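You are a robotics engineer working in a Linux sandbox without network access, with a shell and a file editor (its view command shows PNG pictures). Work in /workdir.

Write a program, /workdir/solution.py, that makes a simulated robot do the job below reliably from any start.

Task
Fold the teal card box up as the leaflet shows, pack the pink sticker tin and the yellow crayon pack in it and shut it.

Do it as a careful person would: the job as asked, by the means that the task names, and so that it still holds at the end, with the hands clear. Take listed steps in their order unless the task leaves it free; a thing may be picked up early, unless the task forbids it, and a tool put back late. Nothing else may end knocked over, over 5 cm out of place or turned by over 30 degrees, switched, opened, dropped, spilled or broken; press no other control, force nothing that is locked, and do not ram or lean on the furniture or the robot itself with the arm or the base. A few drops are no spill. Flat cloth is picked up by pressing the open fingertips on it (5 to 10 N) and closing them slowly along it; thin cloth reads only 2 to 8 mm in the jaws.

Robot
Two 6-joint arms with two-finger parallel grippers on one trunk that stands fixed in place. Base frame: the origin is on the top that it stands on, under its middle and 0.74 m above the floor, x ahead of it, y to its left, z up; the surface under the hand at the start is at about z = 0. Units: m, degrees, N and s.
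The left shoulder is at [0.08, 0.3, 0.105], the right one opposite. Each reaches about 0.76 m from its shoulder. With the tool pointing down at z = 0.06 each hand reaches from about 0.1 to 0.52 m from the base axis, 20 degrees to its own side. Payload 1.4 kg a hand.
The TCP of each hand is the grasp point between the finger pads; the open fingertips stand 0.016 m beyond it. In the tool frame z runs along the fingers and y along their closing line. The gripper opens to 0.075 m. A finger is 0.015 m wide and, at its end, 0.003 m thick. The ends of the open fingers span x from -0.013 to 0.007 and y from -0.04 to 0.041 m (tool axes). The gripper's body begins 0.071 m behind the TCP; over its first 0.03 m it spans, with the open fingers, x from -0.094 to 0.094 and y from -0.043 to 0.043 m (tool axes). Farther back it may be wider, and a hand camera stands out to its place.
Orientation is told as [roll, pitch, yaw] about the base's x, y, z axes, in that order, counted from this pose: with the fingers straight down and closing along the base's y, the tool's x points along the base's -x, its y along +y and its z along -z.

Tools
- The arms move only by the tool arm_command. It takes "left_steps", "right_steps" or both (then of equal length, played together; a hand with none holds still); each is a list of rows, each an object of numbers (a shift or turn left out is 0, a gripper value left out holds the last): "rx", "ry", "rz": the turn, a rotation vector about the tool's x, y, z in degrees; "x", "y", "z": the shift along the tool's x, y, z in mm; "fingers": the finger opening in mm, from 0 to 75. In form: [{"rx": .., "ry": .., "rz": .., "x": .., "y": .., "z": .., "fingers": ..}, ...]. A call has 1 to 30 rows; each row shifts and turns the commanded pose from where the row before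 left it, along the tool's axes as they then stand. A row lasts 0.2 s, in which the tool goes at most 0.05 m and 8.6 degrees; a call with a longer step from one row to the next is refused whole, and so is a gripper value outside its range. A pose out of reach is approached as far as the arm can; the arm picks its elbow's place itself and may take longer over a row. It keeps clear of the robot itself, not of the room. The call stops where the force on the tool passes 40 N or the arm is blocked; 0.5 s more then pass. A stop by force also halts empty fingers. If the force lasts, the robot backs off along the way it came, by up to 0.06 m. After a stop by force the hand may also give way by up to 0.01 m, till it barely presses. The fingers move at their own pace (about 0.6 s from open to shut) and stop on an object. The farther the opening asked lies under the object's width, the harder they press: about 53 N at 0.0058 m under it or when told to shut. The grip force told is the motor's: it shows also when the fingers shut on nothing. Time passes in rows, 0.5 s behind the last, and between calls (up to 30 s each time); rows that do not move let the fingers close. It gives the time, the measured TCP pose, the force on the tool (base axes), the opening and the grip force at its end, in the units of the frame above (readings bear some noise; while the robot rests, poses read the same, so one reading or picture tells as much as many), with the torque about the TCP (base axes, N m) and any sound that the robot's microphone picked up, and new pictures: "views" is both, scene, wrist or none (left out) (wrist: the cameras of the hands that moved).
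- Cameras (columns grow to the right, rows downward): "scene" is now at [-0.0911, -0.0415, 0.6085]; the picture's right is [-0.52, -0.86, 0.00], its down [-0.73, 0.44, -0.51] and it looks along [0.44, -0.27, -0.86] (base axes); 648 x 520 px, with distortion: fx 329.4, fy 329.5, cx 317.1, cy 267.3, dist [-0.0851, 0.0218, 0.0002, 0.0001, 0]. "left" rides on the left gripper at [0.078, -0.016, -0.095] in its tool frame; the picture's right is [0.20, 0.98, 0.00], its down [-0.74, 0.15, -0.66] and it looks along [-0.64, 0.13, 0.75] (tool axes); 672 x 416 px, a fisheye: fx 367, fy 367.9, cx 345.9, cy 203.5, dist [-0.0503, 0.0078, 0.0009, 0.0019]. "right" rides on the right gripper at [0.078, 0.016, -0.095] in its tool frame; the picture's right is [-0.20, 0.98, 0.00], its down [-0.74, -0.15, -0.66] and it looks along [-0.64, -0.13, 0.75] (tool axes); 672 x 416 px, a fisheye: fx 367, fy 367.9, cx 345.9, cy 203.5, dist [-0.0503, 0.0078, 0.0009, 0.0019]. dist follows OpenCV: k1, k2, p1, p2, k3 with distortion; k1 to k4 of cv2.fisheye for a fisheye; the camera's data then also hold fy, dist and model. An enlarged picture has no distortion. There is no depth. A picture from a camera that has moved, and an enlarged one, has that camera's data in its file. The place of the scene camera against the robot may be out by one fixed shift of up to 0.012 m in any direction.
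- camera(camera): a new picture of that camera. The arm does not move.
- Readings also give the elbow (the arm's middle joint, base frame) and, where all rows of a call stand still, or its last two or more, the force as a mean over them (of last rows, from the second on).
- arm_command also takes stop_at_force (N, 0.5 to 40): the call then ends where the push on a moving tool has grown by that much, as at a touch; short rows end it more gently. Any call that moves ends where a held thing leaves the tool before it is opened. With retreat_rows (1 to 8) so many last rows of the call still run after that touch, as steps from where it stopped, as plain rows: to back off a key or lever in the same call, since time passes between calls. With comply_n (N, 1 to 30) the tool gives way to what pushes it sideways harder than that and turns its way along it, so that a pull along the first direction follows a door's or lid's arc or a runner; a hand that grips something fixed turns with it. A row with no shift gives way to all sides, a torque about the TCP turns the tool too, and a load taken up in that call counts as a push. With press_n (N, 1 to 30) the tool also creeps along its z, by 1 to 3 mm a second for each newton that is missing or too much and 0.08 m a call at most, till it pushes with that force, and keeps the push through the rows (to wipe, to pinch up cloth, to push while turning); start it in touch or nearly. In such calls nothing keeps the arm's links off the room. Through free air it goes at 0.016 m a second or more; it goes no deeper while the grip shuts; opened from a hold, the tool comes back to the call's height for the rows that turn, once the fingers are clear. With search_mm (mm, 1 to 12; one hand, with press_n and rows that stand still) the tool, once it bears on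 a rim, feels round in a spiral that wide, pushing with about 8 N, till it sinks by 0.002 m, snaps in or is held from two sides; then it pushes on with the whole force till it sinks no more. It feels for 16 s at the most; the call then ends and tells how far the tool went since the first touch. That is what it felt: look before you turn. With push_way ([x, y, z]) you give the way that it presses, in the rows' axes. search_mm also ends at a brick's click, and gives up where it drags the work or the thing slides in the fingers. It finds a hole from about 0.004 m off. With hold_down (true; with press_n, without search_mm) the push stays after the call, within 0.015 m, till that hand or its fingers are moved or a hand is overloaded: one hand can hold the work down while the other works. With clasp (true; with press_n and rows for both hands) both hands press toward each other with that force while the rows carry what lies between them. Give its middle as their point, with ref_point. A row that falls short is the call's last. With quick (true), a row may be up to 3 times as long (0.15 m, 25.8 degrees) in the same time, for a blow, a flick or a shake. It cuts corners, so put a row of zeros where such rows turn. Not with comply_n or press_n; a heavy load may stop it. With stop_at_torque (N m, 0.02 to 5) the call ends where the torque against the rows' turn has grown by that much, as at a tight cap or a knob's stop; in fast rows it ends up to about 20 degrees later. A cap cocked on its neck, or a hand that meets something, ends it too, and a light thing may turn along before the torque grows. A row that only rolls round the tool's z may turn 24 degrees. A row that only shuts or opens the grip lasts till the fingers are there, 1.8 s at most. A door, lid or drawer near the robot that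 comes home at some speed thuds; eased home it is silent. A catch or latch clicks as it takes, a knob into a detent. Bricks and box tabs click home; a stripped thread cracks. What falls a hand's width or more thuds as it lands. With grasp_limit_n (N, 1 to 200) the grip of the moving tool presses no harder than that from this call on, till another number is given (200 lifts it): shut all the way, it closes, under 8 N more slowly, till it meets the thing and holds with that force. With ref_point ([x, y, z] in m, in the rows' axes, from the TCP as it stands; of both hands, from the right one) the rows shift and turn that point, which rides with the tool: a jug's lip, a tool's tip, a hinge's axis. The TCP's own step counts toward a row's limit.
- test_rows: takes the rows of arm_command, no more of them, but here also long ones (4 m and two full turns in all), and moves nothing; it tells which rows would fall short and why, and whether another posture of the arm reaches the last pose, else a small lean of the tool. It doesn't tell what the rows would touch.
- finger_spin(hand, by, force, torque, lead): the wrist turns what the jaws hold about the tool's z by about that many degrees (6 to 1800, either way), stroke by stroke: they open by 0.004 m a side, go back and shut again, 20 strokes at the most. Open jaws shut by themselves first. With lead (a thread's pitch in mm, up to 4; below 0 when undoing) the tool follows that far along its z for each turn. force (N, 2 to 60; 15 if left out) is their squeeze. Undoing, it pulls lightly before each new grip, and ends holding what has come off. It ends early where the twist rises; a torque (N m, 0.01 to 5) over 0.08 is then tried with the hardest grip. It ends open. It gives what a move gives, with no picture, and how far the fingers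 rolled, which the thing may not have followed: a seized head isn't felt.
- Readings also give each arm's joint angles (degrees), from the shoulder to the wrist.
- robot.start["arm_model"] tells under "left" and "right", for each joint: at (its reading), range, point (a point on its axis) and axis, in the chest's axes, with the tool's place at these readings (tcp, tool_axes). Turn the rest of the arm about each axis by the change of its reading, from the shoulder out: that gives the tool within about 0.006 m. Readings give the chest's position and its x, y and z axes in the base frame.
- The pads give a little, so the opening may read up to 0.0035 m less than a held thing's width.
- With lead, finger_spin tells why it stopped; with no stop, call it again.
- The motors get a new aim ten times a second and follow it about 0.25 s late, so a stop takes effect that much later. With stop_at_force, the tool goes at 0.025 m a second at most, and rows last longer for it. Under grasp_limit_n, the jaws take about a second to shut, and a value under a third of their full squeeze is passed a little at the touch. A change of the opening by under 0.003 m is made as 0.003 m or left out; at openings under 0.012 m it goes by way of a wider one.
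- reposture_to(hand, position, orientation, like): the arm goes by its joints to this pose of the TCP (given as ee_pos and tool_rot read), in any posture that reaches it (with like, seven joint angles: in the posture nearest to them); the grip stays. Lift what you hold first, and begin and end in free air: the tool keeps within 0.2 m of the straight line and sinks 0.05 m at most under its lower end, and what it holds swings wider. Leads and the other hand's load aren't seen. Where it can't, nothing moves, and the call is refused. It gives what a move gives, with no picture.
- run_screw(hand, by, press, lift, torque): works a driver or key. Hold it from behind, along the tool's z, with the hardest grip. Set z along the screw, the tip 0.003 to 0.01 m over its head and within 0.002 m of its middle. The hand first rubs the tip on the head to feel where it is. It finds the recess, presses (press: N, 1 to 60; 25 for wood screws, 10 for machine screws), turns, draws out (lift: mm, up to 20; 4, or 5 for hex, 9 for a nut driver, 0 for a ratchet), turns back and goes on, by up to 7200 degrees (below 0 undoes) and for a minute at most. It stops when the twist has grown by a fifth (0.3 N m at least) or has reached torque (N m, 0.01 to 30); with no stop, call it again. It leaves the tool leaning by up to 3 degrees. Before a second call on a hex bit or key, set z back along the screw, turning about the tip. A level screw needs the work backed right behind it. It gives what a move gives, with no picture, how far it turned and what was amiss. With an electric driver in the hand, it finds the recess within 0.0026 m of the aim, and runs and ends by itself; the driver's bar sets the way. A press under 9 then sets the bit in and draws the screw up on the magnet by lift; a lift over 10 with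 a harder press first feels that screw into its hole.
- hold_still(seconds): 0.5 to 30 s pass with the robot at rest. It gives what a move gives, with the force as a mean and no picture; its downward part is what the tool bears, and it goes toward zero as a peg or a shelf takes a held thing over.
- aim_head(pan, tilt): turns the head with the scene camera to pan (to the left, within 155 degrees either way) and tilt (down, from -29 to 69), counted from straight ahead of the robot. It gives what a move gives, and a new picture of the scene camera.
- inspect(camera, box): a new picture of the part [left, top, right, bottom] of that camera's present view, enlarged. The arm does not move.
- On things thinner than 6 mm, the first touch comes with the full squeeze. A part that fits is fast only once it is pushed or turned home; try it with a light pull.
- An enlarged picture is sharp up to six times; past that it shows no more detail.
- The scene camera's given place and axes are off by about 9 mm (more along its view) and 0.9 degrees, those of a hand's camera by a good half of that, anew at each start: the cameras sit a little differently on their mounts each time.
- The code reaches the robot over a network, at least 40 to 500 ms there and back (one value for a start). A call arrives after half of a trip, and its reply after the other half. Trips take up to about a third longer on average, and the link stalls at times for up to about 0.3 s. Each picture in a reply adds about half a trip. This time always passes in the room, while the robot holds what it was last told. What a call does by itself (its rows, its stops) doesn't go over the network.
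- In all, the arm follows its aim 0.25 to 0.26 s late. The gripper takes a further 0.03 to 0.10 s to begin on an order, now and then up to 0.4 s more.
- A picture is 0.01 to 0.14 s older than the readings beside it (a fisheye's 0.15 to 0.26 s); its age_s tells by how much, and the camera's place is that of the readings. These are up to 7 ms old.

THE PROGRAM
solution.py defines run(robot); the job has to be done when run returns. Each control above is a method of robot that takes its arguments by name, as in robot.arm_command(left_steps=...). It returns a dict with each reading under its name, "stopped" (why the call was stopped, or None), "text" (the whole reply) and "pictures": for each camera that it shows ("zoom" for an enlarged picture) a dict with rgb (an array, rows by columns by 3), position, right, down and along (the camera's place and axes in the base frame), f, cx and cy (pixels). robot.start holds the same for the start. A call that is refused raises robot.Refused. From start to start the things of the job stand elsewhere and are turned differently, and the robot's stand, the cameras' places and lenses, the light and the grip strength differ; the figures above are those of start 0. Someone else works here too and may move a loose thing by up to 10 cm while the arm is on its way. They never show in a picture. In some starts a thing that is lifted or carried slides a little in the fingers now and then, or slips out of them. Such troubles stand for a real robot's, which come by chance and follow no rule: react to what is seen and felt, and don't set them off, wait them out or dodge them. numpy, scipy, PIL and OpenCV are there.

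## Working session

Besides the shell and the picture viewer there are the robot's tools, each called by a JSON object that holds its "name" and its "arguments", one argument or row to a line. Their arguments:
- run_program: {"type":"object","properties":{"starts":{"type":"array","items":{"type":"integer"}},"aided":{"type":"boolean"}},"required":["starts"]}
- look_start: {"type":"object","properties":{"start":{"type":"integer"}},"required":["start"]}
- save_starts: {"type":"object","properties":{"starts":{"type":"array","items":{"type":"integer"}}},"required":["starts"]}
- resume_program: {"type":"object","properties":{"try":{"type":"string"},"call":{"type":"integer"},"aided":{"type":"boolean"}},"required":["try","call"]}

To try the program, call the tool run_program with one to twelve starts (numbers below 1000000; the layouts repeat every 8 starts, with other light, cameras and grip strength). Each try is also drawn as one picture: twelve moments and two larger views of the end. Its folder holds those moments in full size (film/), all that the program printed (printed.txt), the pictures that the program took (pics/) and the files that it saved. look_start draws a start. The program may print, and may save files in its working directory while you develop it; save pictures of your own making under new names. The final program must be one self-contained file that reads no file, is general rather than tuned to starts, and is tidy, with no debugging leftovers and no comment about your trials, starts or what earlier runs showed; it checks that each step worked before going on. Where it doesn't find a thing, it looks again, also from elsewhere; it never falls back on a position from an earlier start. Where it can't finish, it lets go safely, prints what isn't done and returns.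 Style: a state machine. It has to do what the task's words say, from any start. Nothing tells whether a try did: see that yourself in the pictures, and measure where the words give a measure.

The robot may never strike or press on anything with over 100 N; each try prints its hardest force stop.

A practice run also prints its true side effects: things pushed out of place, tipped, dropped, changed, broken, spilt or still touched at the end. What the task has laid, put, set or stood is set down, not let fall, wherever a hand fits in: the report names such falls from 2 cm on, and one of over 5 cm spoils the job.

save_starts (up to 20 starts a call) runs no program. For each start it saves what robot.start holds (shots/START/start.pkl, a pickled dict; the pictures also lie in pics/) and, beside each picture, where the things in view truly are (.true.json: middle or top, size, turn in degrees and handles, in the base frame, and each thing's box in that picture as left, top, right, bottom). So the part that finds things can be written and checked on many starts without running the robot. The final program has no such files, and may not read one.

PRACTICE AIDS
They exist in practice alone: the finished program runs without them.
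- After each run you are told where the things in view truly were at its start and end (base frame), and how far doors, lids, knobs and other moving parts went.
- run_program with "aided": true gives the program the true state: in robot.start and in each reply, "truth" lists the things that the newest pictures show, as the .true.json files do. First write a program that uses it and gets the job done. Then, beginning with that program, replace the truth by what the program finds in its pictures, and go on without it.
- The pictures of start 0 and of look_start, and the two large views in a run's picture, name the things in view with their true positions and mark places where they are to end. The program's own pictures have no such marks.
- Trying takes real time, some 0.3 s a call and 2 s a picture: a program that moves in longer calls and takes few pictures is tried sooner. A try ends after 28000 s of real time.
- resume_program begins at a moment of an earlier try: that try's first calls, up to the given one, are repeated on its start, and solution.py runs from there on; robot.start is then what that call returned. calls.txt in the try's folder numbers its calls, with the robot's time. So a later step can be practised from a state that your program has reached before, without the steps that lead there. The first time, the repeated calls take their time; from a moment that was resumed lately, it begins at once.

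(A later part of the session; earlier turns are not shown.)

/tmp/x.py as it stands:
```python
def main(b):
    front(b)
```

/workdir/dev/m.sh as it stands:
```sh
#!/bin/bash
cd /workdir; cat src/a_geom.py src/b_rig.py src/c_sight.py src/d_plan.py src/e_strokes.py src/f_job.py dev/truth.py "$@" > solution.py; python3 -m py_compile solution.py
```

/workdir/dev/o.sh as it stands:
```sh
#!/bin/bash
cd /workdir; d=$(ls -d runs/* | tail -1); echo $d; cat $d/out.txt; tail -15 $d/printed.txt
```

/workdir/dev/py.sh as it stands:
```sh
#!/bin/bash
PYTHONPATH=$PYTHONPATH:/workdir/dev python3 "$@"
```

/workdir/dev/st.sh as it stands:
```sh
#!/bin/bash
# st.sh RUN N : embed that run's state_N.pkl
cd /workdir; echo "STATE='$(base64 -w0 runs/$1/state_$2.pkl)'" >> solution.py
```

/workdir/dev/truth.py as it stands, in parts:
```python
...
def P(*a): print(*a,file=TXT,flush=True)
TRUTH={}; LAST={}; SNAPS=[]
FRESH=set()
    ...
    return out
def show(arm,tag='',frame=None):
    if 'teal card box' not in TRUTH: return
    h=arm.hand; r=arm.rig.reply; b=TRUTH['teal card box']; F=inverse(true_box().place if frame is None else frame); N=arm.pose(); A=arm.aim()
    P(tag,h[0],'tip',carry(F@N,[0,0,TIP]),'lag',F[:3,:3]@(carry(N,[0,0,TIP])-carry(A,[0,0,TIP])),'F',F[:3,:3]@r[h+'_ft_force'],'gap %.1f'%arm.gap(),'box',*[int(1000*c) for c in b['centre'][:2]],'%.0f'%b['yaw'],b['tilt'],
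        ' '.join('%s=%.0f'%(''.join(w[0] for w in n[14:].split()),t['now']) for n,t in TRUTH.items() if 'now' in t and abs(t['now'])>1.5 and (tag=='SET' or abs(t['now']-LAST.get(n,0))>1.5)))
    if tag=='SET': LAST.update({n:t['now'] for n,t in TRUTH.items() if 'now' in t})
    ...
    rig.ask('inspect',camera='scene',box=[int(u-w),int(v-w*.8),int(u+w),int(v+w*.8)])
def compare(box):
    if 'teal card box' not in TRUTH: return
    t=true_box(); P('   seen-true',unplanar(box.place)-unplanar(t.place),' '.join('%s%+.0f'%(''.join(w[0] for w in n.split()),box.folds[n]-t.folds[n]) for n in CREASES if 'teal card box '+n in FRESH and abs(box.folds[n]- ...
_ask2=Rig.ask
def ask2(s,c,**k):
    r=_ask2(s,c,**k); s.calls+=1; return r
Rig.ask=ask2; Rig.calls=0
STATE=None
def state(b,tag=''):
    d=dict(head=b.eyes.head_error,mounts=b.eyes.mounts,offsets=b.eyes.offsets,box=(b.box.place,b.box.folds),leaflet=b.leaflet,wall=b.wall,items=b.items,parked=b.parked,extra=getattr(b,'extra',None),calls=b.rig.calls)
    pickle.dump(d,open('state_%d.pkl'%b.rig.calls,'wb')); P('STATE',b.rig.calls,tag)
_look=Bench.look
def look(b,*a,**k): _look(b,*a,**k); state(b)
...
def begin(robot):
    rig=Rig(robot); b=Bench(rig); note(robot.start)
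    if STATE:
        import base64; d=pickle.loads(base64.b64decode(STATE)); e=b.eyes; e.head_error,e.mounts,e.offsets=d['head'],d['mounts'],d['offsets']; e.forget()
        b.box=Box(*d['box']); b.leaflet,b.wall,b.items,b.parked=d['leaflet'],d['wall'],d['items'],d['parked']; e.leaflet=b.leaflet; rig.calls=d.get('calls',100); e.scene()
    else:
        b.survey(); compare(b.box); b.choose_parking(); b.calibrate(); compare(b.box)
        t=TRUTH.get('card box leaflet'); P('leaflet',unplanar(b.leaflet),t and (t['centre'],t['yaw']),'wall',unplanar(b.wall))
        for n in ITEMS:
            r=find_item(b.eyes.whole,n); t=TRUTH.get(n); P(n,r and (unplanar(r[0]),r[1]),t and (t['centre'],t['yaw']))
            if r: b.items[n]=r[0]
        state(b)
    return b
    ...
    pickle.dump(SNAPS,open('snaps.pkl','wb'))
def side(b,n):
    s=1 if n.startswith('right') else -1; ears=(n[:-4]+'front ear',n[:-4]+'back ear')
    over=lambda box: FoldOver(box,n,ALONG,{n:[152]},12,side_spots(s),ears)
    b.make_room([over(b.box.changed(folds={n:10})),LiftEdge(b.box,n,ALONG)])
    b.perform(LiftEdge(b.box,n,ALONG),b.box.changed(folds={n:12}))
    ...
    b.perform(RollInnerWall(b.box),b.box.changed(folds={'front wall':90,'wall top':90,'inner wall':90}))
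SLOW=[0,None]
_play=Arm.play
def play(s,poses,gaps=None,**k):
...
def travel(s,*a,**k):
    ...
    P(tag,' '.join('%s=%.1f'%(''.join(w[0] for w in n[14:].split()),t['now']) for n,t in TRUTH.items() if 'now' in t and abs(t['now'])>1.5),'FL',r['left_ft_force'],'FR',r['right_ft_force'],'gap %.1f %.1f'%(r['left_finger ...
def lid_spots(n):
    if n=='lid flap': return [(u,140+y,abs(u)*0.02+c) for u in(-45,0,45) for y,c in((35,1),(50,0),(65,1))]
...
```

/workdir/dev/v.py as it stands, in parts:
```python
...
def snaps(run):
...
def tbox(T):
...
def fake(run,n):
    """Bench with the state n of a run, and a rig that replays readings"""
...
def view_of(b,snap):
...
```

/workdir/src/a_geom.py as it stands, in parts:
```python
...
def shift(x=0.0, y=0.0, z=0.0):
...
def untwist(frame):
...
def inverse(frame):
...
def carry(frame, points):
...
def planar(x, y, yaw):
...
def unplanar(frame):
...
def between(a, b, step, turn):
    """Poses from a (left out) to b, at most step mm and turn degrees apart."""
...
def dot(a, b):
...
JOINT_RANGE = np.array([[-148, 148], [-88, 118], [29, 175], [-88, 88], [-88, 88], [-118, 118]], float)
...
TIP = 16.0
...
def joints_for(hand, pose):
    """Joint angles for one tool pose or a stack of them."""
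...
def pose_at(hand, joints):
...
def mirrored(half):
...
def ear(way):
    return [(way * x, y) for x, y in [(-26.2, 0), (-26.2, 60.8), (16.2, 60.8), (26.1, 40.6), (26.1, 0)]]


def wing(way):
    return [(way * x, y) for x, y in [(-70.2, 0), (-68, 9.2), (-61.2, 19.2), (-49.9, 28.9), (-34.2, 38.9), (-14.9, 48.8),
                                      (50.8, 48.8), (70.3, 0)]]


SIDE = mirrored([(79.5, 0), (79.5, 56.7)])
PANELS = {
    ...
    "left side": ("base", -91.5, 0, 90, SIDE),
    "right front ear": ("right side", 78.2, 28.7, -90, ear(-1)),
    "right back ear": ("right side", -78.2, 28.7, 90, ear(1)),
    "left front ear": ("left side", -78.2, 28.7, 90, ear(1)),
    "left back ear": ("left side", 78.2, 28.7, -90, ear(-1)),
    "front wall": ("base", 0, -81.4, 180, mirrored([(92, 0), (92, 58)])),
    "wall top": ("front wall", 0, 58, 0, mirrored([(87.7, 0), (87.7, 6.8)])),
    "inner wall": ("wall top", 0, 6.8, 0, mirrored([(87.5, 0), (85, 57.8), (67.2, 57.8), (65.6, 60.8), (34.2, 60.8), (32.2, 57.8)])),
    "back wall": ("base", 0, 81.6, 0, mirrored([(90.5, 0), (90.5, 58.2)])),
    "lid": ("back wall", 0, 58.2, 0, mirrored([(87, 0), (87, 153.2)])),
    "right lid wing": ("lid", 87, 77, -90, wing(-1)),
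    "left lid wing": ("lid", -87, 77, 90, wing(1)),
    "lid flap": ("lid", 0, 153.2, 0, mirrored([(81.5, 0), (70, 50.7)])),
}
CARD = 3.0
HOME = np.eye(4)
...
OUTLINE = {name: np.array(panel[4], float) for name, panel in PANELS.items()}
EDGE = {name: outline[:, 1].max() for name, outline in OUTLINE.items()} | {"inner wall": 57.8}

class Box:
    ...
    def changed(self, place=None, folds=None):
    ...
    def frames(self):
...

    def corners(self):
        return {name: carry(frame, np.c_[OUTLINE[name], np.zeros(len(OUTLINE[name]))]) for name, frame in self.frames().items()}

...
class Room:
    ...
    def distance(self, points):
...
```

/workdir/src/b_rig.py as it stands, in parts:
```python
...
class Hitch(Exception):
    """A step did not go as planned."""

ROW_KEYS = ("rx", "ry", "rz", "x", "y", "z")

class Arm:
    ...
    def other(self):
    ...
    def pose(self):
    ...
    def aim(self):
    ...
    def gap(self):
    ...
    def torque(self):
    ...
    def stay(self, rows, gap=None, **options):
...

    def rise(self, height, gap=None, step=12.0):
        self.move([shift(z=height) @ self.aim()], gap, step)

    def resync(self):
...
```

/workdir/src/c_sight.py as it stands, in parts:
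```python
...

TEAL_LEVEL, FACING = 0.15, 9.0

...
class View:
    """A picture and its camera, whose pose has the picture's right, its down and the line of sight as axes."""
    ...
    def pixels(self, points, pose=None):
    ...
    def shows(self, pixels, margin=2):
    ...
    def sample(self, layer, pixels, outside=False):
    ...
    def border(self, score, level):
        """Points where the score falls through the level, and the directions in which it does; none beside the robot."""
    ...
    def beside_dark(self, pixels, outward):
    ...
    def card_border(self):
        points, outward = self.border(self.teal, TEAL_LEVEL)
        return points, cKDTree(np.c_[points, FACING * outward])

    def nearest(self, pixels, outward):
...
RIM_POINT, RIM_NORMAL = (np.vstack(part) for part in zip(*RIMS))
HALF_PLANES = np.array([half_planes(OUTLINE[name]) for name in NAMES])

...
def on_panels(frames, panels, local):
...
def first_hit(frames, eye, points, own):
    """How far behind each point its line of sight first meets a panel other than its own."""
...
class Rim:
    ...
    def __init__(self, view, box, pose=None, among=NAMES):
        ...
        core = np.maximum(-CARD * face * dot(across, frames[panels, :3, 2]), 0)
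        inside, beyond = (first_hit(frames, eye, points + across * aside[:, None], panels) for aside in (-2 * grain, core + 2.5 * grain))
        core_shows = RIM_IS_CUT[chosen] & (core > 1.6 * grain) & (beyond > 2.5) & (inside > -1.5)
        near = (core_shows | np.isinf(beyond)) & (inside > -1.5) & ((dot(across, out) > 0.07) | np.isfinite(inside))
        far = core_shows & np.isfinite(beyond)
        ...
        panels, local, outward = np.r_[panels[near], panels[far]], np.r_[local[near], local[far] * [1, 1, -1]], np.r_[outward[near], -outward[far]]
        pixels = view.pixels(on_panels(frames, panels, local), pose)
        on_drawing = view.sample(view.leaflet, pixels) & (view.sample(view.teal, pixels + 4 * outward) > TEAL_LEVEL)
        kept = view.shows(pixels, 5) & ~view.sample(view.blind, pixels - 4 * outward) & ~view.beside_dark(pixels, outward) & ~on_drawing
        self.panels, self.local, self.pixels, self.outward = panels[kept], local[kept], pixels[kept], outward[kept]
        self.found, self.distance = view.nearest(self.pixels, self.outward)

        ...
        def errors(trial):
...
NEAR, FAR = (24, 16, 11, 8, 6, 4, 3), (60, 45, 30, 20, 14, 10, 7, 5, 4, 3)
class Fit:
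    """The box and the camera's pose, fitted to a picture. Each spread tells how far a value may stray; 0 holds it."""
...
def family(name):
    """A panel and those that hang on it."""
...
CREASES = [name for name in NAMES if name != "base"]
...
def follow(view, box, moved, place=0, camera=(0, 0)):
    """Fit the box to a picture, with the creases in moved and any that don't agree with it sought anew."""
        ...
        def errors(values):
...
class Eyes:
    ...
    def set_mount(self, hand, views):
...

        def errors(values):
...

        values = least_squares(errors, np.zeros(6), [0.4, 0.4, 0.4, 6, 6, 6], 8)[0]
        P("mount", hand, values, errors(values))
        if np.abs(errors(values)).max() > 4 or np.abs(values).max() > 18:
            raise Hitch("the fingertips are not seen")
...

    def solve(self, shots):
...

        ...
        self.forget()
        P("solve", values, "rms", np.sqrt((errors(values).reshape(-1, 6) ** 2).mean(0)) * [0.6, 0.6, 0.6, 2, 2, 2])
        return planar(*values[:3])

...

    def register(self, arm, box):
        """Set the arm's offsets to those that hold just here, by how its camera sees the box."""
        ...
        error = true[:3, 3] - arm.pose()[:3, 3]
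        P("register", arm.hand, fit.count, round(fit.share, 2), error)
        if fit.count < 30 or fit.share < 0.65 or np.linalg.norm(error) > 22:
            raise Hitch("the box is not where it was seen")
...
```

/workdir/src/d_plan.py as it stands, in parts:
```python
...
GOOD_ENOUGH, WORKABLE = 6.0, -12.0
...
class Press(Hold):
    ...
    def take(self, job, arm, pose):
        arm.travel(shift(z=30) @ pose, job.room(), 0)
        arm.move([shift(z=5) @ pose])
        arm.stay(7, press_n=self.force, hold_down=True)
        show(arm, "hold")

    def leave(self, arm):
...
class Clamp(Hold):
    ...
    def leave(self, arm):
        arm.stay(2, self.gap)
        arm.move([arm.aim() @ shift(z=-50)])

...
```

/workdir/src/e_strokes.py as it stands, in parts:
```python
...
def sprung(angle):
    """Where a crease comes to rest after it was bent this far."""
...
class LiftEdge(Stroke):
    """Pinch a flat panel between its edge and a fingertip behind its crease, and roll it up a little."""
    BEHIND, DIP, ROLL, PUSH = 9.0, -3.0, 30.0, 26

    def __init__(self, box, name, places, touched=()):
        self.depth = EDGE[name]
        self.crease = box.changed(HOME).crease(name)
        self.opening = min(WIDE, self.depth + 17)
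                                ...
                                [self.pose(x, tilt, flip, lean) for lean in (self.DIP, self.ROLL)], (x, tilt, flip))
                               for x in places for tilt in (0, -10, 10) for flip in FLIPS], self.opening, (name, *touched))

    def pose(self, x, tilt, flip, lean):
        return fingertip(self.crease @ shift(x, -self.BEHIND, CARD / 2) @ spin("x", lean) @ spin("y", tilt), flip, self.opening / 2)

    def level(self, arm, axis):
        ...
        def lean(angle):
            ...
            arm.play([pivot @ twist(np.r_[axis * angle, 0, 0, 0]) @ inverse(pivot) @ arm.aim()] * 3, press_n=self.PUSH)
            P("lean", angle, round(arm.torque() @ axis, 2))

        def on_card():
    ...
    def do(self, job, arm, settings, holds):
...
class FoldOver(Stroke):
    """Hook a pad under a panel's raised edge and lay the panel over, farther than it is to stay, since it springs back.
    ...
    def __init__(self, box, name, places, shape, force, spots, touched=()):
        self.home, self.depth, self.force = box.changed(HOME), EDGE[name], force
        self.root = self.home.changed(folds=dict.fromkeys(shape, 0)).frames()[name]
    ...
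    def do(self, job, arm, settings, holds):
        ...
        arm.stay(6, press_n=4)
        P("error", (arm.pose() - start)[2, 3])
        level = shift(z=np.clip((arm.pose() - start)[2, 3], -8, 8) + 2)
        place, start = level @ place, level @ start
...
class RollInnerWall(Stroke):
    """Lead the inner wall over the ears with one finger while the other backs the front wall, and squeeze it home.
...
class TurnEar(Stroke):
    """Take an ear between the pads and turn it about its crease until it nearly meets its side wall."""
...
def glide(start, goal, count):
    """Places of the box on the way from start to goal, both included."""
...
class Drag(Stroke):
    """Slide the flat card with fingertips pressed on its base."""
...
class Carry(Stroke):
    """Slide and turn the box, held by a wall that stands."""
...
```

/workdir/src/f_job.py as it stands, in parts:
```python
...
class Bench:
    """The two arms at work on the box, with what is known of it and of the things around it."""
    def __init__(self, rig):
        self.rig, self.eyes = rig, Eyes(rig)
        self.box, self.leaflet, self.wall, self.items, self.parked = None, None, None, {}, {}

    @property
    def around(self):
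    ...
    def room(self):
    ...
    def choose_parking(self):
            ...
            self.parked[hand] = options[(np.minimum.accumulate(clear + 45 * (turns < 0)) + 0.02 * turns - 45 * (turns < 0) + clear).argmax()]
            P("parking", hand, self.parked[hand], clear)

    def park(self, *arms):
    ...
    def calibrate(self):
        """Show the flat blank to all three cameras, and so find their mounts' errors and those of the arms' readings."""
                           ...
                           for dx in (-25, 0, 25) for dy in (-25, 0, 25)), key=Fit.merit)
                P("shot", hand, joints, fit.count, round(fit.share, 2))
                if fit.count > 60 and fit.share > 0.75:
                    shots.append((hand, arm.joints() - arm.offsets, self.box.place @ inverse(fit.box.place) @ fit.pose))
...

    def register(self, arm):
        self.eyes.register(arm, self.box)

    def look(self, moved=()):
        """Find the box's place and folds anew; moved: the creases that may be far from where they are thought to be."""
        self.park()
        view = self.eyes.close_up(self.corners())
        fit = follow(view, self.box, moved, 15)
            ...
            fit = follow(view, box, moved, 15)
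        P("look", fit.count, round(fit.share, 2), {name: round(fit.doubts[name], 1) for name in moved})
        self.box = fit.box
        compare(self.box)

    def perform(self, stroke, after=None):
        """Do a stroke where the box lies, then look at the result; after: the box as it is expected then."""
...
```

```bash
cd /workdir; python3 - <<'E'
p='src/a_geom.py'; s=open(p).read()
s=s.replace("[(-26.2, 0), (-26.2, 60.8), (16.2, 60.8), (26.1, 40.6), (26.1, 0)]","[(-25.6, 0), (-25.6, 60.4), (17.5, 60.4), (27.7, 40.5), (27.7, 0)]")
s=s.replace("""[(-70.2, 0), (-68, 9.2), (-61.2, 19.2), (-49.9, 28.9), (-34.2, 38.9), (-14.9, 48.8),
                                      (50.8, 48.8), (70.3, 0)]""","""[(-71, 0), (-68.9, 9.5), (-61.9, 19.6), (-50.6, 29.7), (-34.8, 39.8), (-15.4, 49.4),
                                      (49.9, 49.4), (69.4, 0)]""")
s=s.replace("(79.5, 56.7)","(79.5, 58.2)").replace("78.2, 28.7","77.9, 28.7").replace("mirrored([(92, 0), (92, 58)])","mirrored([(93.3, 0), (93.3, 58)])")
s=s.replace("mirrored([(87.7, 0), (87.7, 6.8)])","mirrored([(88.7, 0), (88.7, 6.8)])")
s=s.replace("[(87.5, 0), (85, 57.8), (67.2, 57.8), (65.6, 60.8), (34.2, 60.8), (32.2, 57.8)]","[(88.8, 0), (86, 56.5), (68, 56.5), (66.4, 59.5), (34.6, 59.5), (32.6, 56.5)]")
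s=s.replace("mirrored([(90.5, 0), (90.5, 58.2)])","mirrored([(92, 0), (92, 58.2)])").replace("mirrored([(87, 0), (87, 153.2)])","mirrored([(87.9, 0), (87.9, 153.2)])")
s=s.replace('("lid", 87, 77','("lid", 87.9, 77').replace('("lid", -87, 77','("lid", -87.9, 77').replace("[(81.5, 0), (70, 50.7)]","[(82.5, 0), (70.8, 49.6)]").replace('{"inner wall": 57.8}','{"inner wall": 56.5}')
open(p,'w').write(s)
p='src/c_sight.py'; s=open(p).read()
s=s.replace("TEAL_LEVEL, FACING = 0.15, 9.0","TEAL_LEVEL, BLUR, FACING = 0.15, 0.8, 9.0")
s=s.replace("""        points, outward = self.border(self.teal, TEAL_LEVEL)
        return points, cKDTree""","""        points, outward = self.border(self.teal, TEAL_LEVEL)
        points = points + BLUR * outward
        return points, cKDTree""")
s=s.replace("((dot(across, out) > 0.07) | np.isfinite(inside))","((dot(across, out) > 0.13) | (np.isfinite(inside) & np.isfinite(deeper)))")
s=s.replace("""        inside, beyond = (first_hit(frames, eye, points + across * aside[:, None], panels) for aside in (-2 * grain, core + 2.5 * grain))
""","""        deeper, inside, beyond = (first_hit(frames, eye, points + across * aside[:, None], panels)
                                  for aside in (-6 * grain, -2 * grain, core + 2.5 * grain))
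""")
s=s.replace("""        pixels = view.pixels(on_panels(frames, panels, local), pose)
        on_drawing""","""        pixels = view.pixels(on_panels(frames, panels, local), pose)
        slots = view.pixels(carry(box.place, SLOTS), pose)
        on_slot = np.linalg.norm(pixels[:, None] - slots, axis=-1).min(1) * grain.mean() < 5
        on_drawing""")
s=s.replace("""        kept = view.shows(pixels, 5) & ~view.sample(view.blind, pixels - 4 * outward) & ~view.beside_dark(pixels, outward) & ~on_drawing
""","""        kept = view.shows(pixels, 5) & ~(view.sample(view.blind, pixels - 4 * outward) | view.beside_dark(pixels, outward) | on_slot | on_drawing)
""")
s=s.replace("""HALF_PLANES = np""","""SLOTS = [(way * x, -74.6, CARD) for x in range(34, 68, 4) for way in (1, -1)]
HALF_PLANES = np""")
open(p,'w').write(s)
E
dev/m.sh /tmp/x.py; cat > /tmp/t.py <<'E'
from v import *
b,S=fake('052_start6',318)
z=[s for s in snaps('050_start6') if s[0]=='zoom'][0]; v=view_of(b,z); f=Fit(v,tbox(z[3]),0,(1.5,20),reaches=NEAR+(3,3)); b.eyes.head_error=inverse(View(z[1]).pose)@f.pose; print(untwist(b.eyes.head_error))
Z=[s for s in S+snaps('053_start6') if s[0]=='zoom']; print(len(Z))
ims=[]; rng=np.random.default_rng(0)
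for k in range(len(Z)):
    v=view_of(b,Z[k]); t=tbox(Z[k][3]); t2=t.changed(planar(*(unplanar(t.place)+[-5,5,2])),{n:t.folds[n]+rng.normal()*4 for n in CREASES if abs(t.folds[n])>20})
    t0=time.time(); fit=follow(v,t2,['left back ear','left front ear'],15)
    print(k,fit.count,round(fit.share,2),unplanar(fit.box.place)-unplanar(t.place),' '.join('%s%+.0f'%(''.join(w[0] for w in n.split()),fit.box.folds[n]-t.folds[n]) for n in CREASES if abs(fit.box.folds[n]-t.folds[n])>1.5),round(max(fit.doubts.values()),1),'%.1fs'%(time.time()-t0))
E
dev/py.sh /tmp/t.py
```

```text
[ -0.5  -1.    0.9   2.6 -16.   10.5]
16
0 471 1.0 [ 0.9 -0.4 -0. ]  0.3 0.3s
1 472 0.99 [ 0.9 -0.2 -0.1]  0.3 0.3s
2 490 0.99 [ 0.8 -0.2 -0. ]  0.3 0.3s
3 490 0.98 [ 0.7 -0.8 -0. ]  0.3 0.3s
4 497 0.98 [ 0.8 -0.2 -0.1]  0.3 0.3s
5 467 0.8 [ 3.9 -1.8  0.6] rs+3 ls-3 lfe-2 fw-7 wt+8 5.6 0.5s
6 421 0.99 [-0.  -0.4 -0.2]  0.3 0.3s
7 416 0.98 [-0.3 -0.9 -0.2]  0.3 0.4s
8 435 0.98 [ 0.6 -0.8  0.1]  0.3 0.3s
9 453 0.9 [-0.2 -0.7 -0.2] ls-5 lbe+6 0.4 0.3s
10 503 0.98 [ 0.3 -1.3  0. ]  0.4 0.3s
11 480 0.95 [ 0.3 -1.  -0.1]  0.4 0.4s
12 441 0.94 [ 0.6 -0.3  0.1]  0.4 0.5s
13 439 0.94 [-0.1 -1.  -0. ] rfe-2 0.4 0.3s
14 424 0.95 [ 0.  -1.  -0.1]  0.6 0.4s
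15 481 0.97 [ 0.4 -0.5 -0.1]  0.6 0.4s
```

```bash
cd /workdir; python3 - <<'E'
p='src/f_job.py'; s=open(p).read()
a=s.index("    def perform(self")
s=s[:a]+'''    def perform(self, stroke, after):
        """Do a stroke where the box lies, then look at the result; after: the box as it is expected then."""
        score, hand, settings, holds = stroke.best(self.box.place, self.around, WORKABLE)
        P("--", type(stroke).__name__, getattr(stroke, "name", ""), round(score, 1), hand, settings if np.ndim(settings) < 2 else "", [carry(inverse(self.box.place) @ hold, [0, 0, TIP]) for hold in holds or ()], "call", self.rig.calls)
        if hand is None:
            raise Hitch("no hand can reach")
        arm = self.rig.arms[hand]
        self.moved = [name for name in CREASES if after.folds[name] != self.box.folds[name]]
        stroke.do(self, arm, settings, holds)
        if holds:
            stroke.holds[-1].leave(arm.other())
        self.box = after
        self.park(*([arm.other(), arm] if holds else [arm]))
        self.look()

    def let_go(self):
        """Open the hands and draw them back from wherever they are."""
        for arm in self.rig.arms.values():
            if np.abs(arm.joints() - self.parked.get(arm.hand, arm.joints())).max() > 8 and arm.pose()[2, 3] < 110:
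                arm.stay(3, None if arm.gap() < 1 else max(arm.gap(), 30), grasp_limit_n=200)
                arm.back_off(60)

    def room_for_box(self, places):
        """Least distance of the card, at any of these places, from the things around it and from the table's near edge."""
        rim = np.vstack([np.linspace(a, b, int(np.linalg.norm(b - a) / 20) + 2)
                         for corners in self.box.changed(HOME).corners().values() for a, b in zip(corners, np.roll(corners, 1, 0))])
        points = np.vstack([carry(place, rim) for place in places])
        return min(self.around.distance(points).min(), points[:, 0].min() + 75)

    def better_place(self, strokes):
        """A stroke that moves the box to where the hands can do these strokes better, or None."""
        def score(place, least):
            result = np.inf
            for stroke in strokes:
                result = min(result, stroke.best(place, self.around, least)[0])
                if result <= least:
                    break
            return result

        start = self.box.place
        best, move = score(start, -300), None
        if best >= GOOD_ENOUGH:
            return None
        walls = [wall for wall in ("right side", "left side") if 65 < self.box.folds[wall] < 110]
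        x, y, yaw = unplanar(start)
        turns = range(-90, 91, 15) if walls else [0]
        changes = sorted(itertools.product(range(-140, 141, 20), range(-280, 281, 40), turns), key=lambda change: effort(*change))
        need = min(14.0, self.room_for_box([start]) - 1)
        for dx, dy, turn in changes:
            cost, goal = 2 + effort(dx, dy, turn), planar(x + dx, y + dy, yaw + turn)
            if best + cost > 17:
                break
            if not (140 < x + dx < 360 and abs(y + dy) < 260) or self.room_for_box([goal]) < 14:
                continue
            value = min(score(goal, best + cost), 17.0)
            if value > best + cost and self.room_for_box(glide(start, goal, 7)) >= need:
                stroke = Carry(self.box, goal, walls) if walls else Drag(self.box, goal)
                if stroke.best(start, self.around, 0.0)[1]:
                    best, move = value - cost, stroke
        P("MOVE", move and unplanar(move.goal), round(best, 1))
        return move

    def work(self, stroke, folds, then=()):
        """Do the stroke, which is to leave these folds; but move the box instead if it, or those after it, need that."""
        move = self.better_place([*then, stroke]) if self.moves < 4 else None
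        self.moves = self.moves + 1 if move else 0
        if move:
            self.perform(move, self.box.changed(move.goal))
        else:
            self.count(f"{type(stroke).__name__} {list(folds)}", 6)
            self.perform(stroke, self.box.changed(folds=folds))

    def count(self, what, most):
        self.tries[what] = self.tries.get(what, 0) + 1
        if self.tries[what] > most:
            raise Stuck(f"{what} failed {most} times")


def effort(dx, dy, turn):
    return math.hypot(dx, dy) * 0.02 + abs(turn) * 0.04


SIDES = ("right side", "left side")
EARS = ("right back ear", "left back ear", "right front ear", "left front ear")
LID_PARTS = ("right lid wing", "left lid wing", "lid flap")
FRONT = RollInnerWall.CHAIN


class Job(Bench):
    """The state machine: each state does one stroke, looks at the result, and names the next state."""

    def first_short(self, names, angle):
        return next((name for name in names if self.box.folds[name] < angle), None)

    def lay_over(self, name, places, shape, force, spots, folds, touched=()):
        """Lift a flat panel's edge, or fold over a panel whose edge is up."""
        if self.box.edge_height(name) > 8:
            self.work(FoldOver(self.box, name, places, shape, force, spots, touched), folds)
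        else:
            lifted = {name: self.box.folds[name] + 10}
            self.work(LiftEdge(self.box, name, places), lifted,
                      [FoldOver(self.box.changed(folds=lifted), name, places, shape, force, spots, touched)])

    def fold_sides(self):
        name = self.first_short(SIDES, 66)
        if name is None:
            return self.turn_ears
        way = 1 if name == SIDES[0] else -1
        spots = [(-way * u, v, cost) for u in (0, 50) for v, cost in ((-170, 10), (-110, 6), (-60, 0), (60, 0), (110, 6), (170, 10))]
        self.lay_over(name, (-50, -25, 0, 25, 50), {name: [152]}, 12, spots, {name: 77}, family(name)[1:])
        return self.fold_sides

    def turn_ears(self):
        name = self.first_short(EARS, 76)
        if name is None:
            return self.raise_front_wall
        lifted = self.box.edge_height("inner wall") > 8
        if name in EARS[2:] and not lifted:
            self.work(LiftEdge(self.box, "inner wall", (-40, -20, 0, 20, 40)), {"inner wall": 10})
            return self.turn_ears
        spots = [(u, v, cost) for u in (-50, 0, 50)
                 for v, cost in ((-170, 3), (-110, 1), (-40, 0), (40, 0), (110, 1), (170, 3), (240, 4))[lifted:]]
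        stroke = TurnEar(self.box, name, 160, spots)
        if self.box.folds[name] < 35 and stroke.best(self.box.place, self.around, GOOD_ENOUGH)[1] is None:
            stroke = TurnEar(self.box, name, self.box.folds[name] + 110, spots)
        self.work(stroke, {name: sprung(stroke.far)})
        return self.turn_ears

    def raise_front_wall(self):
        if self.box.folds["front wall"] > 30:
            return self.roll_inner_wall
        spots = [(u, v, cost) for u in (-45, -20, 0, 20, 45) for v, cost in ((20, 0), (40, 0), (55, 1))]
        self.lay_over("inner wall", (-20, 0, 20), dict(zip(FRONT, ([35, 88], [10, 9], [22, 21]))), 0, spots, dict(zip(FRONT, (43, 1, 12))))
        return self.raise_front_wall

    def roll_inner_wall(self):
        if self.box.folds["front wall"] > 84 and sum(self.box.folds[name] for name in FRONT) > 255:
            self.box = self.box.changed(folds=dict.fromkeys(FRONT, 90))
            return self.crease_lid_parts
        self.work(RollInnerWall(self.box), dict.fromkeys(FRONT + SIDES + EARS[2:], 90))
        return self.roll_inner_wall

    def crease_lid_parts(self):
        name = self.first_short(LID_PARTS, 84)
        if name is None:
            return None
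        way = {"right lid wing": 1, "left lid wing": -1, "lid flap": 0}[name]
        if way:
            places = [-way * x for x in (5, 18, 30)]
            spots = [(-way * u, v, cost) for u in (0, 35, 60) for v, cost in ((180, 1), (220, 0), (260, 0))]
        else:
            places = (-30, 0, 30)
            spots = [(u, v, abs(u) * 0.02 + cost) for u in (-45, 0, 45) for v, cost in ((175, 1), (190, 0), (205, 1))]
        self.lay_over(name, places, {name: [168]}, 10, spots, {name: 90})
        return self.crease_lid_parts
'''
s=s.replace("""    def look(self, moved=()):
        \"\"\"Find the box's place and folds anew; moved: the creases that may be far from where they are thought to be.\"\"\"
        self.park()
""","""    def look(self):
        \"\"\"Find the box's place and folds anew.\"\"\"
        self.park()
        moved = self.moved
""")
s=s.replace("""        P("look", fit.count, round(fit.share, 2), {name: round(fit.doubts[name], 1) for name in moved})
        self.box = fit.box
        compare(self.box)
""","""        self.box = fit.box
        compare(self.box, "look %d %.2f" % (fit.count, fit.share))
""")
s=s.replace("""        self.box, self.leaflet, self.wall, self.items, self.parked = None, None, None, {}, {}
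""","""        self.box, self.leaflet, self.wall, self.items, self.parked = None, None, None, {}, {}
        self.moved, self.moves, self.tries = [], 0, {}
""")
s=s.replace("""            P("parking", hand, self.parked[hand], clear)
""","")
s=s.replace("""                P("shot", hand, joints, fit.count, round(fit.share, 2))
""","""                if fit.share < 0.85: P("shot", hand, joints, fit.count, round(fit.share, 2))
""")
open(p,'w').write(s)

p='src/a_geom.py'; s=open(p).read()
s=s.replace("""    def corners(self):
""","""    def edge_height(self, name):
        return carry(self.frames()[name], [0, EDGE[name], -CARD / 2])[2]

    def corners(self):
""").replace('''    def edge_height''','''    def edge_height''')
open(p,'w').write(s)

p='src/b_rig.py'; s=open(p).read()
s=s.replace('''ROW_KEYS =''','''class Stuck(Exception):
    """The job can't be finished."""


ROW_KEYS =''')
s=s.replace('''    def rise(self, height, gap=None, step=12.0):
        self.move([shift(z=height) @ self.aim()], gap, step)
''','''    def within_reach(self, pose):
        joints = np.clip(joints_for(self.hand, pose) - self.offsets, JOINT_RANGE[:, 0] + 1.5, JOINT_RANGE[:, 1] - 1.5)
        return pose_at(self.hand, joints + self.offsets)

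    def rise(self, height, gap=None, step=12.0):
        self.play([self.within_reach(pose) for pose in between(self.aim(), shift(z=height) @ self.aim(), step, 5)], gap)

    def back_off(self, distance):
        """Draw the fingers out along themselves."""
        self.play([self.within_reach(pose) for pose in between(self.aim(), self.aim() @ shift(z=-distance), 15, 5)])
''')
open(p,'w').write(s)

p='src/e_strokes.py'; s=open(p).read()
s=re.sub if False else s
import re
s=re.sub(r"arm\.move\(\[arm\.aim\(\) @ shift\(z=-(\d+)\)\]\)",r"arm.back_off(\1)",s)
s=s.replace("""    BEHIND, DIP, ROLL, PUSH = 9.0, -3.0, 30.0, 26

    def __init__(self, box, name, places, touched=()):
        self.depth = EDGE[name]
""","""    DIP, ROLL, PUSH = -3.0, 33.0, 26

    def __init__(self, box, name, places):
        self.name, self.depth, self.behind = name, EDGE[name], 4.0 if name == "inner wall" else 8.0
""").replace("self.BEHIND","self.behind").replace("self.opening, (name, *touched))","self.opening, family(name))")
s=s.replace("""        self.home, self.depth, self.force = box""","""        self.name, self.home, self.depth, self.force = name, box""")
s=s.replace("""            P("lean", angle, round(arm.torque() @ axis, 2))
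""","")
s=s.replace("""        P("error", (arm.pose() - start)[2, 3])
""","""        P("   error", round((arm.pose() - start)[2, 3], 1))
""")
open(p,'w').write(s)

p='src/d_plan.py'; s=open(p).read()
s=s.replace("arm.move([arm.aim() @ shift(z=-50)])","arm.back_off(50)")
s=s.replace("""        arm.travel(shift(z=30) @ pose, job.room(), 0)
        arm.move([shift(z=5) @ pose])
""","""        arm.travel(shift(z=30) @ pose, job.room(), 0)
        job.register(arm, needed=False)
        arm.move([shift(z=25) @ pose, shift(z=5) @ pose])
""")
open(p,'w').write(s)

p='src/c_sight.py'; s=open(p).read()
s=s.replace("""    def register(self, arm, box):""","""    def register(self, arm, box, needed):""")
s=s.replace("""        P("register", arm.hand, fit.count, round(fit.share, 2), error)
""","""        if fit.count < 70 or fit.share < 0.85 or np.linalg.norm(error) > 6: P("   register", arm.hand, fit.count, round(fit.share, 2), error)
        if fit.count < 30 and not needed:
            return
""")
s=s.replace("""        P("mount", hand, values, errors(values))
""","""        P("mount", hand, values[3:], errors(values))
""")
s=s.replace("""        P("solve", values, "rms", np.sqrt((errors(values).reshape(-1, 6) ** 2).mean(0)) * [0.6, 0.6, 0.6, 2, 2, 2])
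""","""        self.debug = ("solve", values, "rms", np.sqrt((errors(values).reshape(-1, 6) ** 2).mean(0)) * [0.6, 0.6, 0.6, 2, 2, 2])
""")
open(p,'w').write(s)
p='src/f_job.py'; s=open(p).read()
s=s.replace("""    def register(self, arm):
        self.eyes.register(arm, self.box)""","""    def register(self, arm, needed=True):
        self.eyes.register(arm, self.box, needed)""")
open(p,'w').write(s)

p='dev/truth.py'; s=open(p).read()
s=s[:s.index("def side(b,n):")]+s[s.index("SLOW=[0,None]"):s.index("def lid_spots")]
s=s.replace("def compare(box):","def compare(box,tag=''):")
s=s.replace("""P('   seen-true',unplanar(box.place)-unplanar(t.place),' '.join('%s%+.0f'%(''.join(w[0] for w in n.split()),box.folds[n]-t.folds[n]) for n in CREASES if 'teal card box '+n in FRESH and abs(box.folds[n]-t.folds[n])>1.5))""",
"""ab=lambda n:''.join(w[0] for w in n.split())
    P('  ',tag,'at',unplanar(t.place).round(0),'err',unplanar(box.place)-unplanar(t.place),' '.join('%s%+.0f'%(ab(n),box.folds[n]-t.folds[n]) for n in CREASES if 'teal card box '+n in FRESH and abs(box.folds[n]-t.folds[n])>2.5),'|',
      ' '.join('%s=%.0f'%(ab(n),t.folds[n]) for n in CREASES if abs(t.folds[n]-LAST.get('teal card box '+n,0))>2.5),'| STATE',CALLS[0])
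    LAST.update({n:t['now'] for n,t in TRUTH.items() if 'now' in t})""")
s=s.replace("s.calls+=1; return r","s.calls+=1; CALLS[0]=s.calls; return r").replace("STATE=None","STATE=None; CALLS=[0]; QUIET=[0]")
s=s.replace("; P('STATE',b.rig.calls,tag)","")
s=s.replace("b=Bench(rig)","b=Job(rig)").replace("b.calibrate(); compare(b.box)","b.calibrate(); P(*b.eyes.debug); compare(b.box)")
s=s.replace("def show(arm,tag='',frame=None):\n    if 'teal card box' not in TRUTH: return","def show(arm,tag='',frame=None):\n    if 'teal card box' not in TRUTH or QUIET[0]: return")
s=s.replace("    P(tag,h[0],'tip'","    P('  ',tag,h[0],'tip'")
s+='''
def machine(b,st,stop=None):
    n=0
    while st and st.__name__!=stop:
        try: st=st()
        except Hitch as h:
            P('HITCH',st.__name__,h); n+=1
            if n>6: raise
            b.let_go(); b.look()
'''
open(p,'w').write(s)
E
cat > /tmp/x.py <<'E'
def main(b):
    machine(b,b.fold_sides,'crease_lid_parts')
E
dev/m.sh /tmp/x.py
```

```text
(no output)
```

{"name": "run_program", "arguments": {
  "starts": [6],
  "aided": true
}}

```text
start 6: the program ran to its end; ended at 352 s after 119 calls; force stops 0; side effects: none; picture: runs/054_start6/film.png
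truly, at the start (base frame, m): teal card box middle [0.214, -0.122, 0.002], turned 1.0 degrees; pink sticker tin middle [0.169, -0.439, 0.009], turned 30.0 degrees; teal card box inside top [0.214, -0.12, 0.003], turned 1.0 degrees; yellow crayon pack middle [0.328, -0.404, 0.008], turned 32.0 degrees; teal card box right lid wing middle [0.321, 0.099, 0.002], turned to 0.0 degrees (shut 90.0, open 0.0); teal card box lid flap middle [0.211, 0.196, 0.002], turned to 0.0 degrees (shut 90.0, open 0.0); teal card box lid middle [0.212, 0.095, 0.002], turned to 0.0 degrees (shut 90.0, open 0.0); teal card box right back ear middle [0.334, -0.013, 0.002], turned to 0.0 degrees (shut 90.0, open 0.0); card box leaflet middle [0.515, -0.027, 0.133], turned -98.0 degrees; teal card box left lid wing middle [0.102, 0.097, 0.002], turned to 0.0 degrees (shut 90.0, open 0.0); teal card box back wall middle [0.213, -0.011, 0.002], turned to -0.0 degrees (shut 90.0, open 0.0); teal card box inner wall middle [0.216, -0.297, 0.002], turned to -0.0 degrees (shut 90.0, open 0.0); teal card box wall top middle [0.216, -0.265, 0.002], turned to -0.0 degrees (shut 90.0, open 0.0); teal card box left front ear middle [0.095, -0.231, 0.002], turned to -0.0 degrees (shut 90.0, open 0.0); teal card box right side middle [0.335, -0.12, 0.002], turned to -0.0 degrees (shut 90.0, open 0.0); teal card box front wall middle [0.215, -0.232, 0.002], turned to -0.0 degrees (shut 90.0, open 0.0)
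truly, at the end (base frame, m): teal card box middle [0.297, 0.11, 0.002], turned 2.0 degrees; pink sticker tin middle [0.169, -0.439, 0.009], turned 30.0 degrees; teal card box inside top [0.297, 0.111, 0.003], turned 2.0 degrees; yellow crayon pack middle [0.328, -0.404, 0.008], turned 32.0 degrees; teal card box left lid wing middle [0.18, 0.326, 0.002], turned to 0.4 degrees (shut 90.0, open 0.0); teal card box lid flap middle [0.287, 0.427, 0.002], turned to 0.0 degrees (shut 90.0, open 0.0); teal card box lid middle [0.29, 0.326, 0.002], turned to -0.1 degrees (shut 90.0, open 0.0); teal card box left back ear middle [0.194, 0.214, 0.029], turned to -4.1 degrees (shut 90.0, open 0.0); teal card box back wall middle [0.293, 0.22, 0.002], turned to 0.1 degrees (shut 90.0, open 0.0); teal card box right lid wing middle [0.399, 0.333, 0.002], turned to 0.1 degrees (shut 90.0, open 0.0)
truly, parts that move: teal card box right lid wing turns from 90 (shut) to 0 (open) degrees: 0 at the start, 0 to 0.1 on the way, 0.1 at the end; teal card box lid flap turns from 90 (shut) to 0 (open) degrees: 0 at the start, 0 to 0 on the way, 0 at the end; teal card box lid turns from 90 (shut) to 0 (open) degrees: 0 at the start, -0.1 to 0.2 on the way, -0.1 at the end; teal card box right back ear turns from 90 (shut) to 0 (open) degrees: 0 at the start, -11.1 to 0.2 on the way, -0.9 at the end; teal card box left lid wing turns from 90 (shut) to 0 (open) degrees: 0 at the start, 0 to 0.5 on the way, 0.4 at the end; teal card box back wall turns from 90 (shut) to 0 (open) degrees: -0 at the start, -0 to 0.5 on the way, 0.1 at the end; teal card box inner wall turns from 90 (shut) to 0 (open) degrees: -0 at the start, -0 to -0 on the way, -0 at the end; teal card box wall top turns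 from 90 (shut) to 0 (open) degrees: -0 at the start, -0 to -0 on the way, -0 at the end
```

```bash
cd /workdir; dev/o.sh | cut -c1-170 | grep -v -e '^   hold' -e '^   gripped' -e '^   back' -e '^   round'
```

```text
runs/054_start6
    at [ 214. -122.    1.] err [-13.3   6.6   0.4]  |  | STATE 1
mount left [-2.7 -1.2 -9.3] [-0.1  0.1  0.1 -0.1]
mount right [-1.5 -4.3 -2.7] [-0.   0.1  0.  -0.1]
solve [ 9.4 -2.8  1.2  1.4  0.7 -0.   3.9  0.9  0.5  1.8  0.5 -0.3  0.9 -2.2 -1.8] rms [0.3 0.2 0.1 1.1 0.7 0.7]
    at [ 214. -122.    1.] err [-5.3  3.3  1.5]  |  | STATE 36
leaflet [508.3 -16.3 -97.2] ([0.515, -0.027, 0.133], -98.0) wall [668.2 -26.8   1.3]
pink sticker tin (array([ 187.6, -404.1,  127.2]), np.float64(28.33599070406677)) ([0.169, -0.439, 0.009], 30.0)
yellow crayon pack (array([ 330.3, -399. ,   32.4]), np.float64(2.14762117296299)) ([0.328, -0.404, 0.008], 32.0)
-- LiftEdge right side 20.0 right (0, 0, -1) [] call 36
   pinch r tip [ 2.7 25.2 -1.2] lag [ 2.7 -4.2  0. ] F [-3.5  2.2 24.8] gap 64.3 box 216 -122 1 0 
   roll r tip [ 1.8 29.8 19.8] lag [ 1.9  5.8 -3.1] F [-1.3 -3.4 14. ] gap 51.3 box 226 -124 1 0 rs=10
   look 370 0.99 at [ 223. -124.    1.] err [-5.6  3.3  1.2]  | rs=10 | STATE 51
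-- FoldOver right side 9.5 right (-50, -15, 0, -1) [array([-50.,  60.,   3.])] call 51
   error 2.2
   over r tip [-50.6 -44.9  28.9] lag [-0.6 12.2 -0.5] F [-2.7  4.3  8.1] gap 36.0 box 223 -124 0 0 rbe=-2 rs=136 rfe=-2
   press r tip [-50.  -46.1  26.6] lag [ 0.  10.9  0.2] F [-0.8 -0.3 10.9] gap 36.0 box 223 -124 0 0 rbe=-11 rs=140 rfe=-11
   look 368 0.99 at [ 223. -124.    0.] err [-5.   3.3  1.6]  | rs=77 | STATE 73
MOVE [278.  119.3   1.8] 10.1
-- Carry  16.2 left  [] call 73
   look 366 0.99 at [294. 111.   1.] err [-11.6   5.    1.2]  |  | STATE 83
-- LiftEdge left side 20.0 left (0, 0, -1) [] call 83
   pinch l tip [ 1.3 27.2 -1.4] lag [ 1.2 -2.3  0.1] F [-1.8  4.7 24.9] gap 66.3 box 294 111 1 0 
   roll l tip [ 0.3 23.6 17.9] lag [ 0.2  0.1 -5.2] F [-0.4 -1.5  1. ] gap 44.5 box 293 111 0 0 ls=8
   look 366 0.99 at [294. 112.   1.] err [-11.2   4.7   1.3]  | ls=8 | STATE 98
-- FoldOver left side 17.0 right (-50, -30, 0, 1) [array([50., 60.,  3.])] call 98
   error 3.5
   over r tip [-52.3 -48.4  32.9] lag [-2.3  8.2 -0. ] F [-2.9  4.   3.6] gap 36.0 box 297 110 2 0 ls=135
   press r tip [-52.6 -51.8  28.2] lag [-2.6  4.7 -0. ] F [ 2.7  1.7 12.4] gap 36.0 box 297 110 2 0 lfe=-17 ls=143 lbe=-17
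   look 467 0.93 at [297. 110.   2.] err [-11.3   4.3   1.3] lbe+4 | ls=78 lfe=-4 lbe=-4 | STATE 119
Traceback (most recent call last):
  File "solution.py", line 1780, in run
    try: main(begin(robot))
         ~~~~^^^^^^^^^^^^^^
  File "solution.py", line 1810, in main
    machine(b,b.fold_sides,'crease_lid_parts')
    ~~~~~~~^^^^^^^^^^^^^^^^^^^^^^^^^^^^^^^^^^^
  File "solution.py", line 1804, in machine
    try: st=st()
            ~~^^
  File "solution.py", line 1668, in turn_ears
    for v, cost in ((-170, 3), (-110, 1), (-40, 0), (40, 0), (110, 1), (170, 3), (240, 4))[lifted:]]
                   ~~~~~~~~~~~~~~~~~~~~~~~~~~~~~~~~~~~~~~~~~~~~~~~~~~~~~~~~~~~~~~~~~~~~~~~^^^^^^^^^
TypeError: slice indices must be integers or None or have an __index__ method
```

```bash
cd /workdir; sed -i 's/(170, 3), (240, 4))\[lifted:\]\]/(170, 3), (240, 4))[int(lifted):]]/' src/f_job.py; cat > /tmp/x.py <<'E'
def main(b):
    machine(b,b.fold_sides,'xx')
E
dev/m.sh /tmp/x.py; dev/st.sh 054_start6 119
```

```text
(no output)
```

{"name": "resume_program", "arguments": {
  "try": "054_start6",
  "call": 119,
  "aided": true
}}

```text
start 6: the program ran to its end; ended at 1412 s after 391 calls; force stops 1, the hardest at 42 N; side effects: mail box inner is still touched; picture: runs/055_start6/film.png
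truly, at the start (base frame, m): teal card box middle [0.214, -0.122, 0.002], turned 1.0 degrees; pink sticker tin middle [0.169, -0.439, 0.009], turned 30.0 degrees; teal card box inside top [0.214, -0.12, 0.003], turned 1.0 degrees; yellow crayon pack middle [0.328, -0.404, 0.008], turned 32.0 degrees; teal card box right lid wing middle [0.321, 0.099, 0.002], turned to 0.0 degrees (shut 90.0, open 0.0); teal card box lid flap middle [0.211, 0.196, 0.002], turned to 0.0 degrees (shut 90.0, open 0.0); teal card box lid middle [0.212, 0.095, 0.002], turned to 0.0 degrees (shut 90.0, open 0.0); teal card box right back ear middle [0.334, -0.013, 0.002], turned to 0.0 degrees (shut 90.0, open 0.0); card box leaflet middle [0.515, -0.027, 0.133], turned -98.0 degrees; teal card box left lid wing middle [0.102, 0.097, 0.002], turned to 0.0 degrees (shut 90.0, open 0.0); teal card box back wall middle [0.213, -0.011, 0.002], turned to -0.0 degrees (shut 90.0, open 0.0); teal card box inner wall middle [0.216, -0.297, 0.002], turned to -0.0 degrees (shut 90.0, open 0.0); teal card box wall top middle [0.216, -0.265, 0.002], turned to -0.0 degrees (shut 90.0, open 0.0); teal card box left front ear middle [0.095, -0.231, 0.002], turned to -0.0 degrees (shut 90.0, open 0.0); teal card box right side middle [0.335, -0.12, 0.002], turned to -0.0 degrees (shut 90.0, open 0.0); teal card box front wall middle [0.215, -0.232, 0.002], turned to -0.0 degrees (shut 90.0, open 0.0)
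truly, at the end (base frame, m): teal card box middle [0.25, 0.175, 0.002], turned -10.0 degrees; pink sticker tin middle [0.169, -0.439, 0.009], turned 30.0 degrees; teal card box inside top [0.25, 0.177, 0.003], turned -10.0 degrees; yellow crayon pack middle [0.328, -0.404, 0.008], turned 32.0 degrees; teal card box left front ear middle [0.169, 0.109, 0.035], turned to 89.0 degrees (shut 90.0, open 0.0); teal card box inner wall middle [0.24, 0.121, 0.061], turned to 90.1 degrees (shut 90.0, open 0.0); teal card box wall top middle [0.235, 0.093, 0.063], turned to 12.0 degrees (shut 90.0, open 0.0); teal card box front wall middle [0.235, 0.093, 0.031], turned to 87.5 degrees (shut 90.0, open 0.0); teal card box left side middle [0.154, 0.192, 0.03], turned to 79.8 degrees (shut 90.0, open 0.0); teal card box right front ear middle [0.31, 0.106, 0.032], turned to 134.5 degrees (shut 90.0, open 0.0); teal card box right side middle [0.341, 0.159, 0.031], turned to 86.9 degrees (shut 90.0, open 0.0); teal card box left back ear middle [0.197, 0.269, 0.035], turned to 79.9 degrees (shut 90.0, open 0.0); teal card box right back ear middle [0.327, 0.246, 0.032], turned to 80.4 degrees (shut 90.0, open 0.0); teal card box back wall middle [0.269, 0.284, 0.002], turned to 0.0 degrees (shut 90.0, open 0.0); card box leaflet middle [0.515, -0.027, 0.133], turned -98.0 degrees; teal card box right lid wing middle [0.396, 0.372, 0.002], turned to 0.6 degrees (shut 90.0, open 0.0)
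truly, parts that move: teal card box right lid wing turns from 90 (shut) to 0 (open) degrees: 0 at the start, 0 to 0.7 on the way, 0.6 at the end; teal card box lid flap turns from 90 (shut) to 0 (open) degrees: 0 at the start, 0 to 0.5 on the way, 0.5 at the end; teal card box lid turns from 90 (shut) to 0 (open) degrees: 0 at the start, -0.5 to 2.3 on the way, -0 at the end; teal card box right back ear turns from 90 (shut) to 0 (open) degrees: 0 at the start, -11.1 to 158.5 on the way, 80.4 at the end; teal card box left lid wing turns from 90 (shut) to 0 (open) degrees: 0 at the start, 0 to 0.6 on the way, 0.6 at the end; teal card box back wall turns from 90 (shut) to 0 (open) degrees: -0 at the start, -1.8 to 3.5 on the way, 0 at the end; teal card box inner wall turns from 90 (shut) to 0 (open) degrees: -0 at the start, -0 to 126.3 on the way, 90.1 at the end; teal card box wall top turns from 90 (shut) to 0 (open) degrees: -0 at the start, -6.3 to 56.3 on the way, 12 at the end
```

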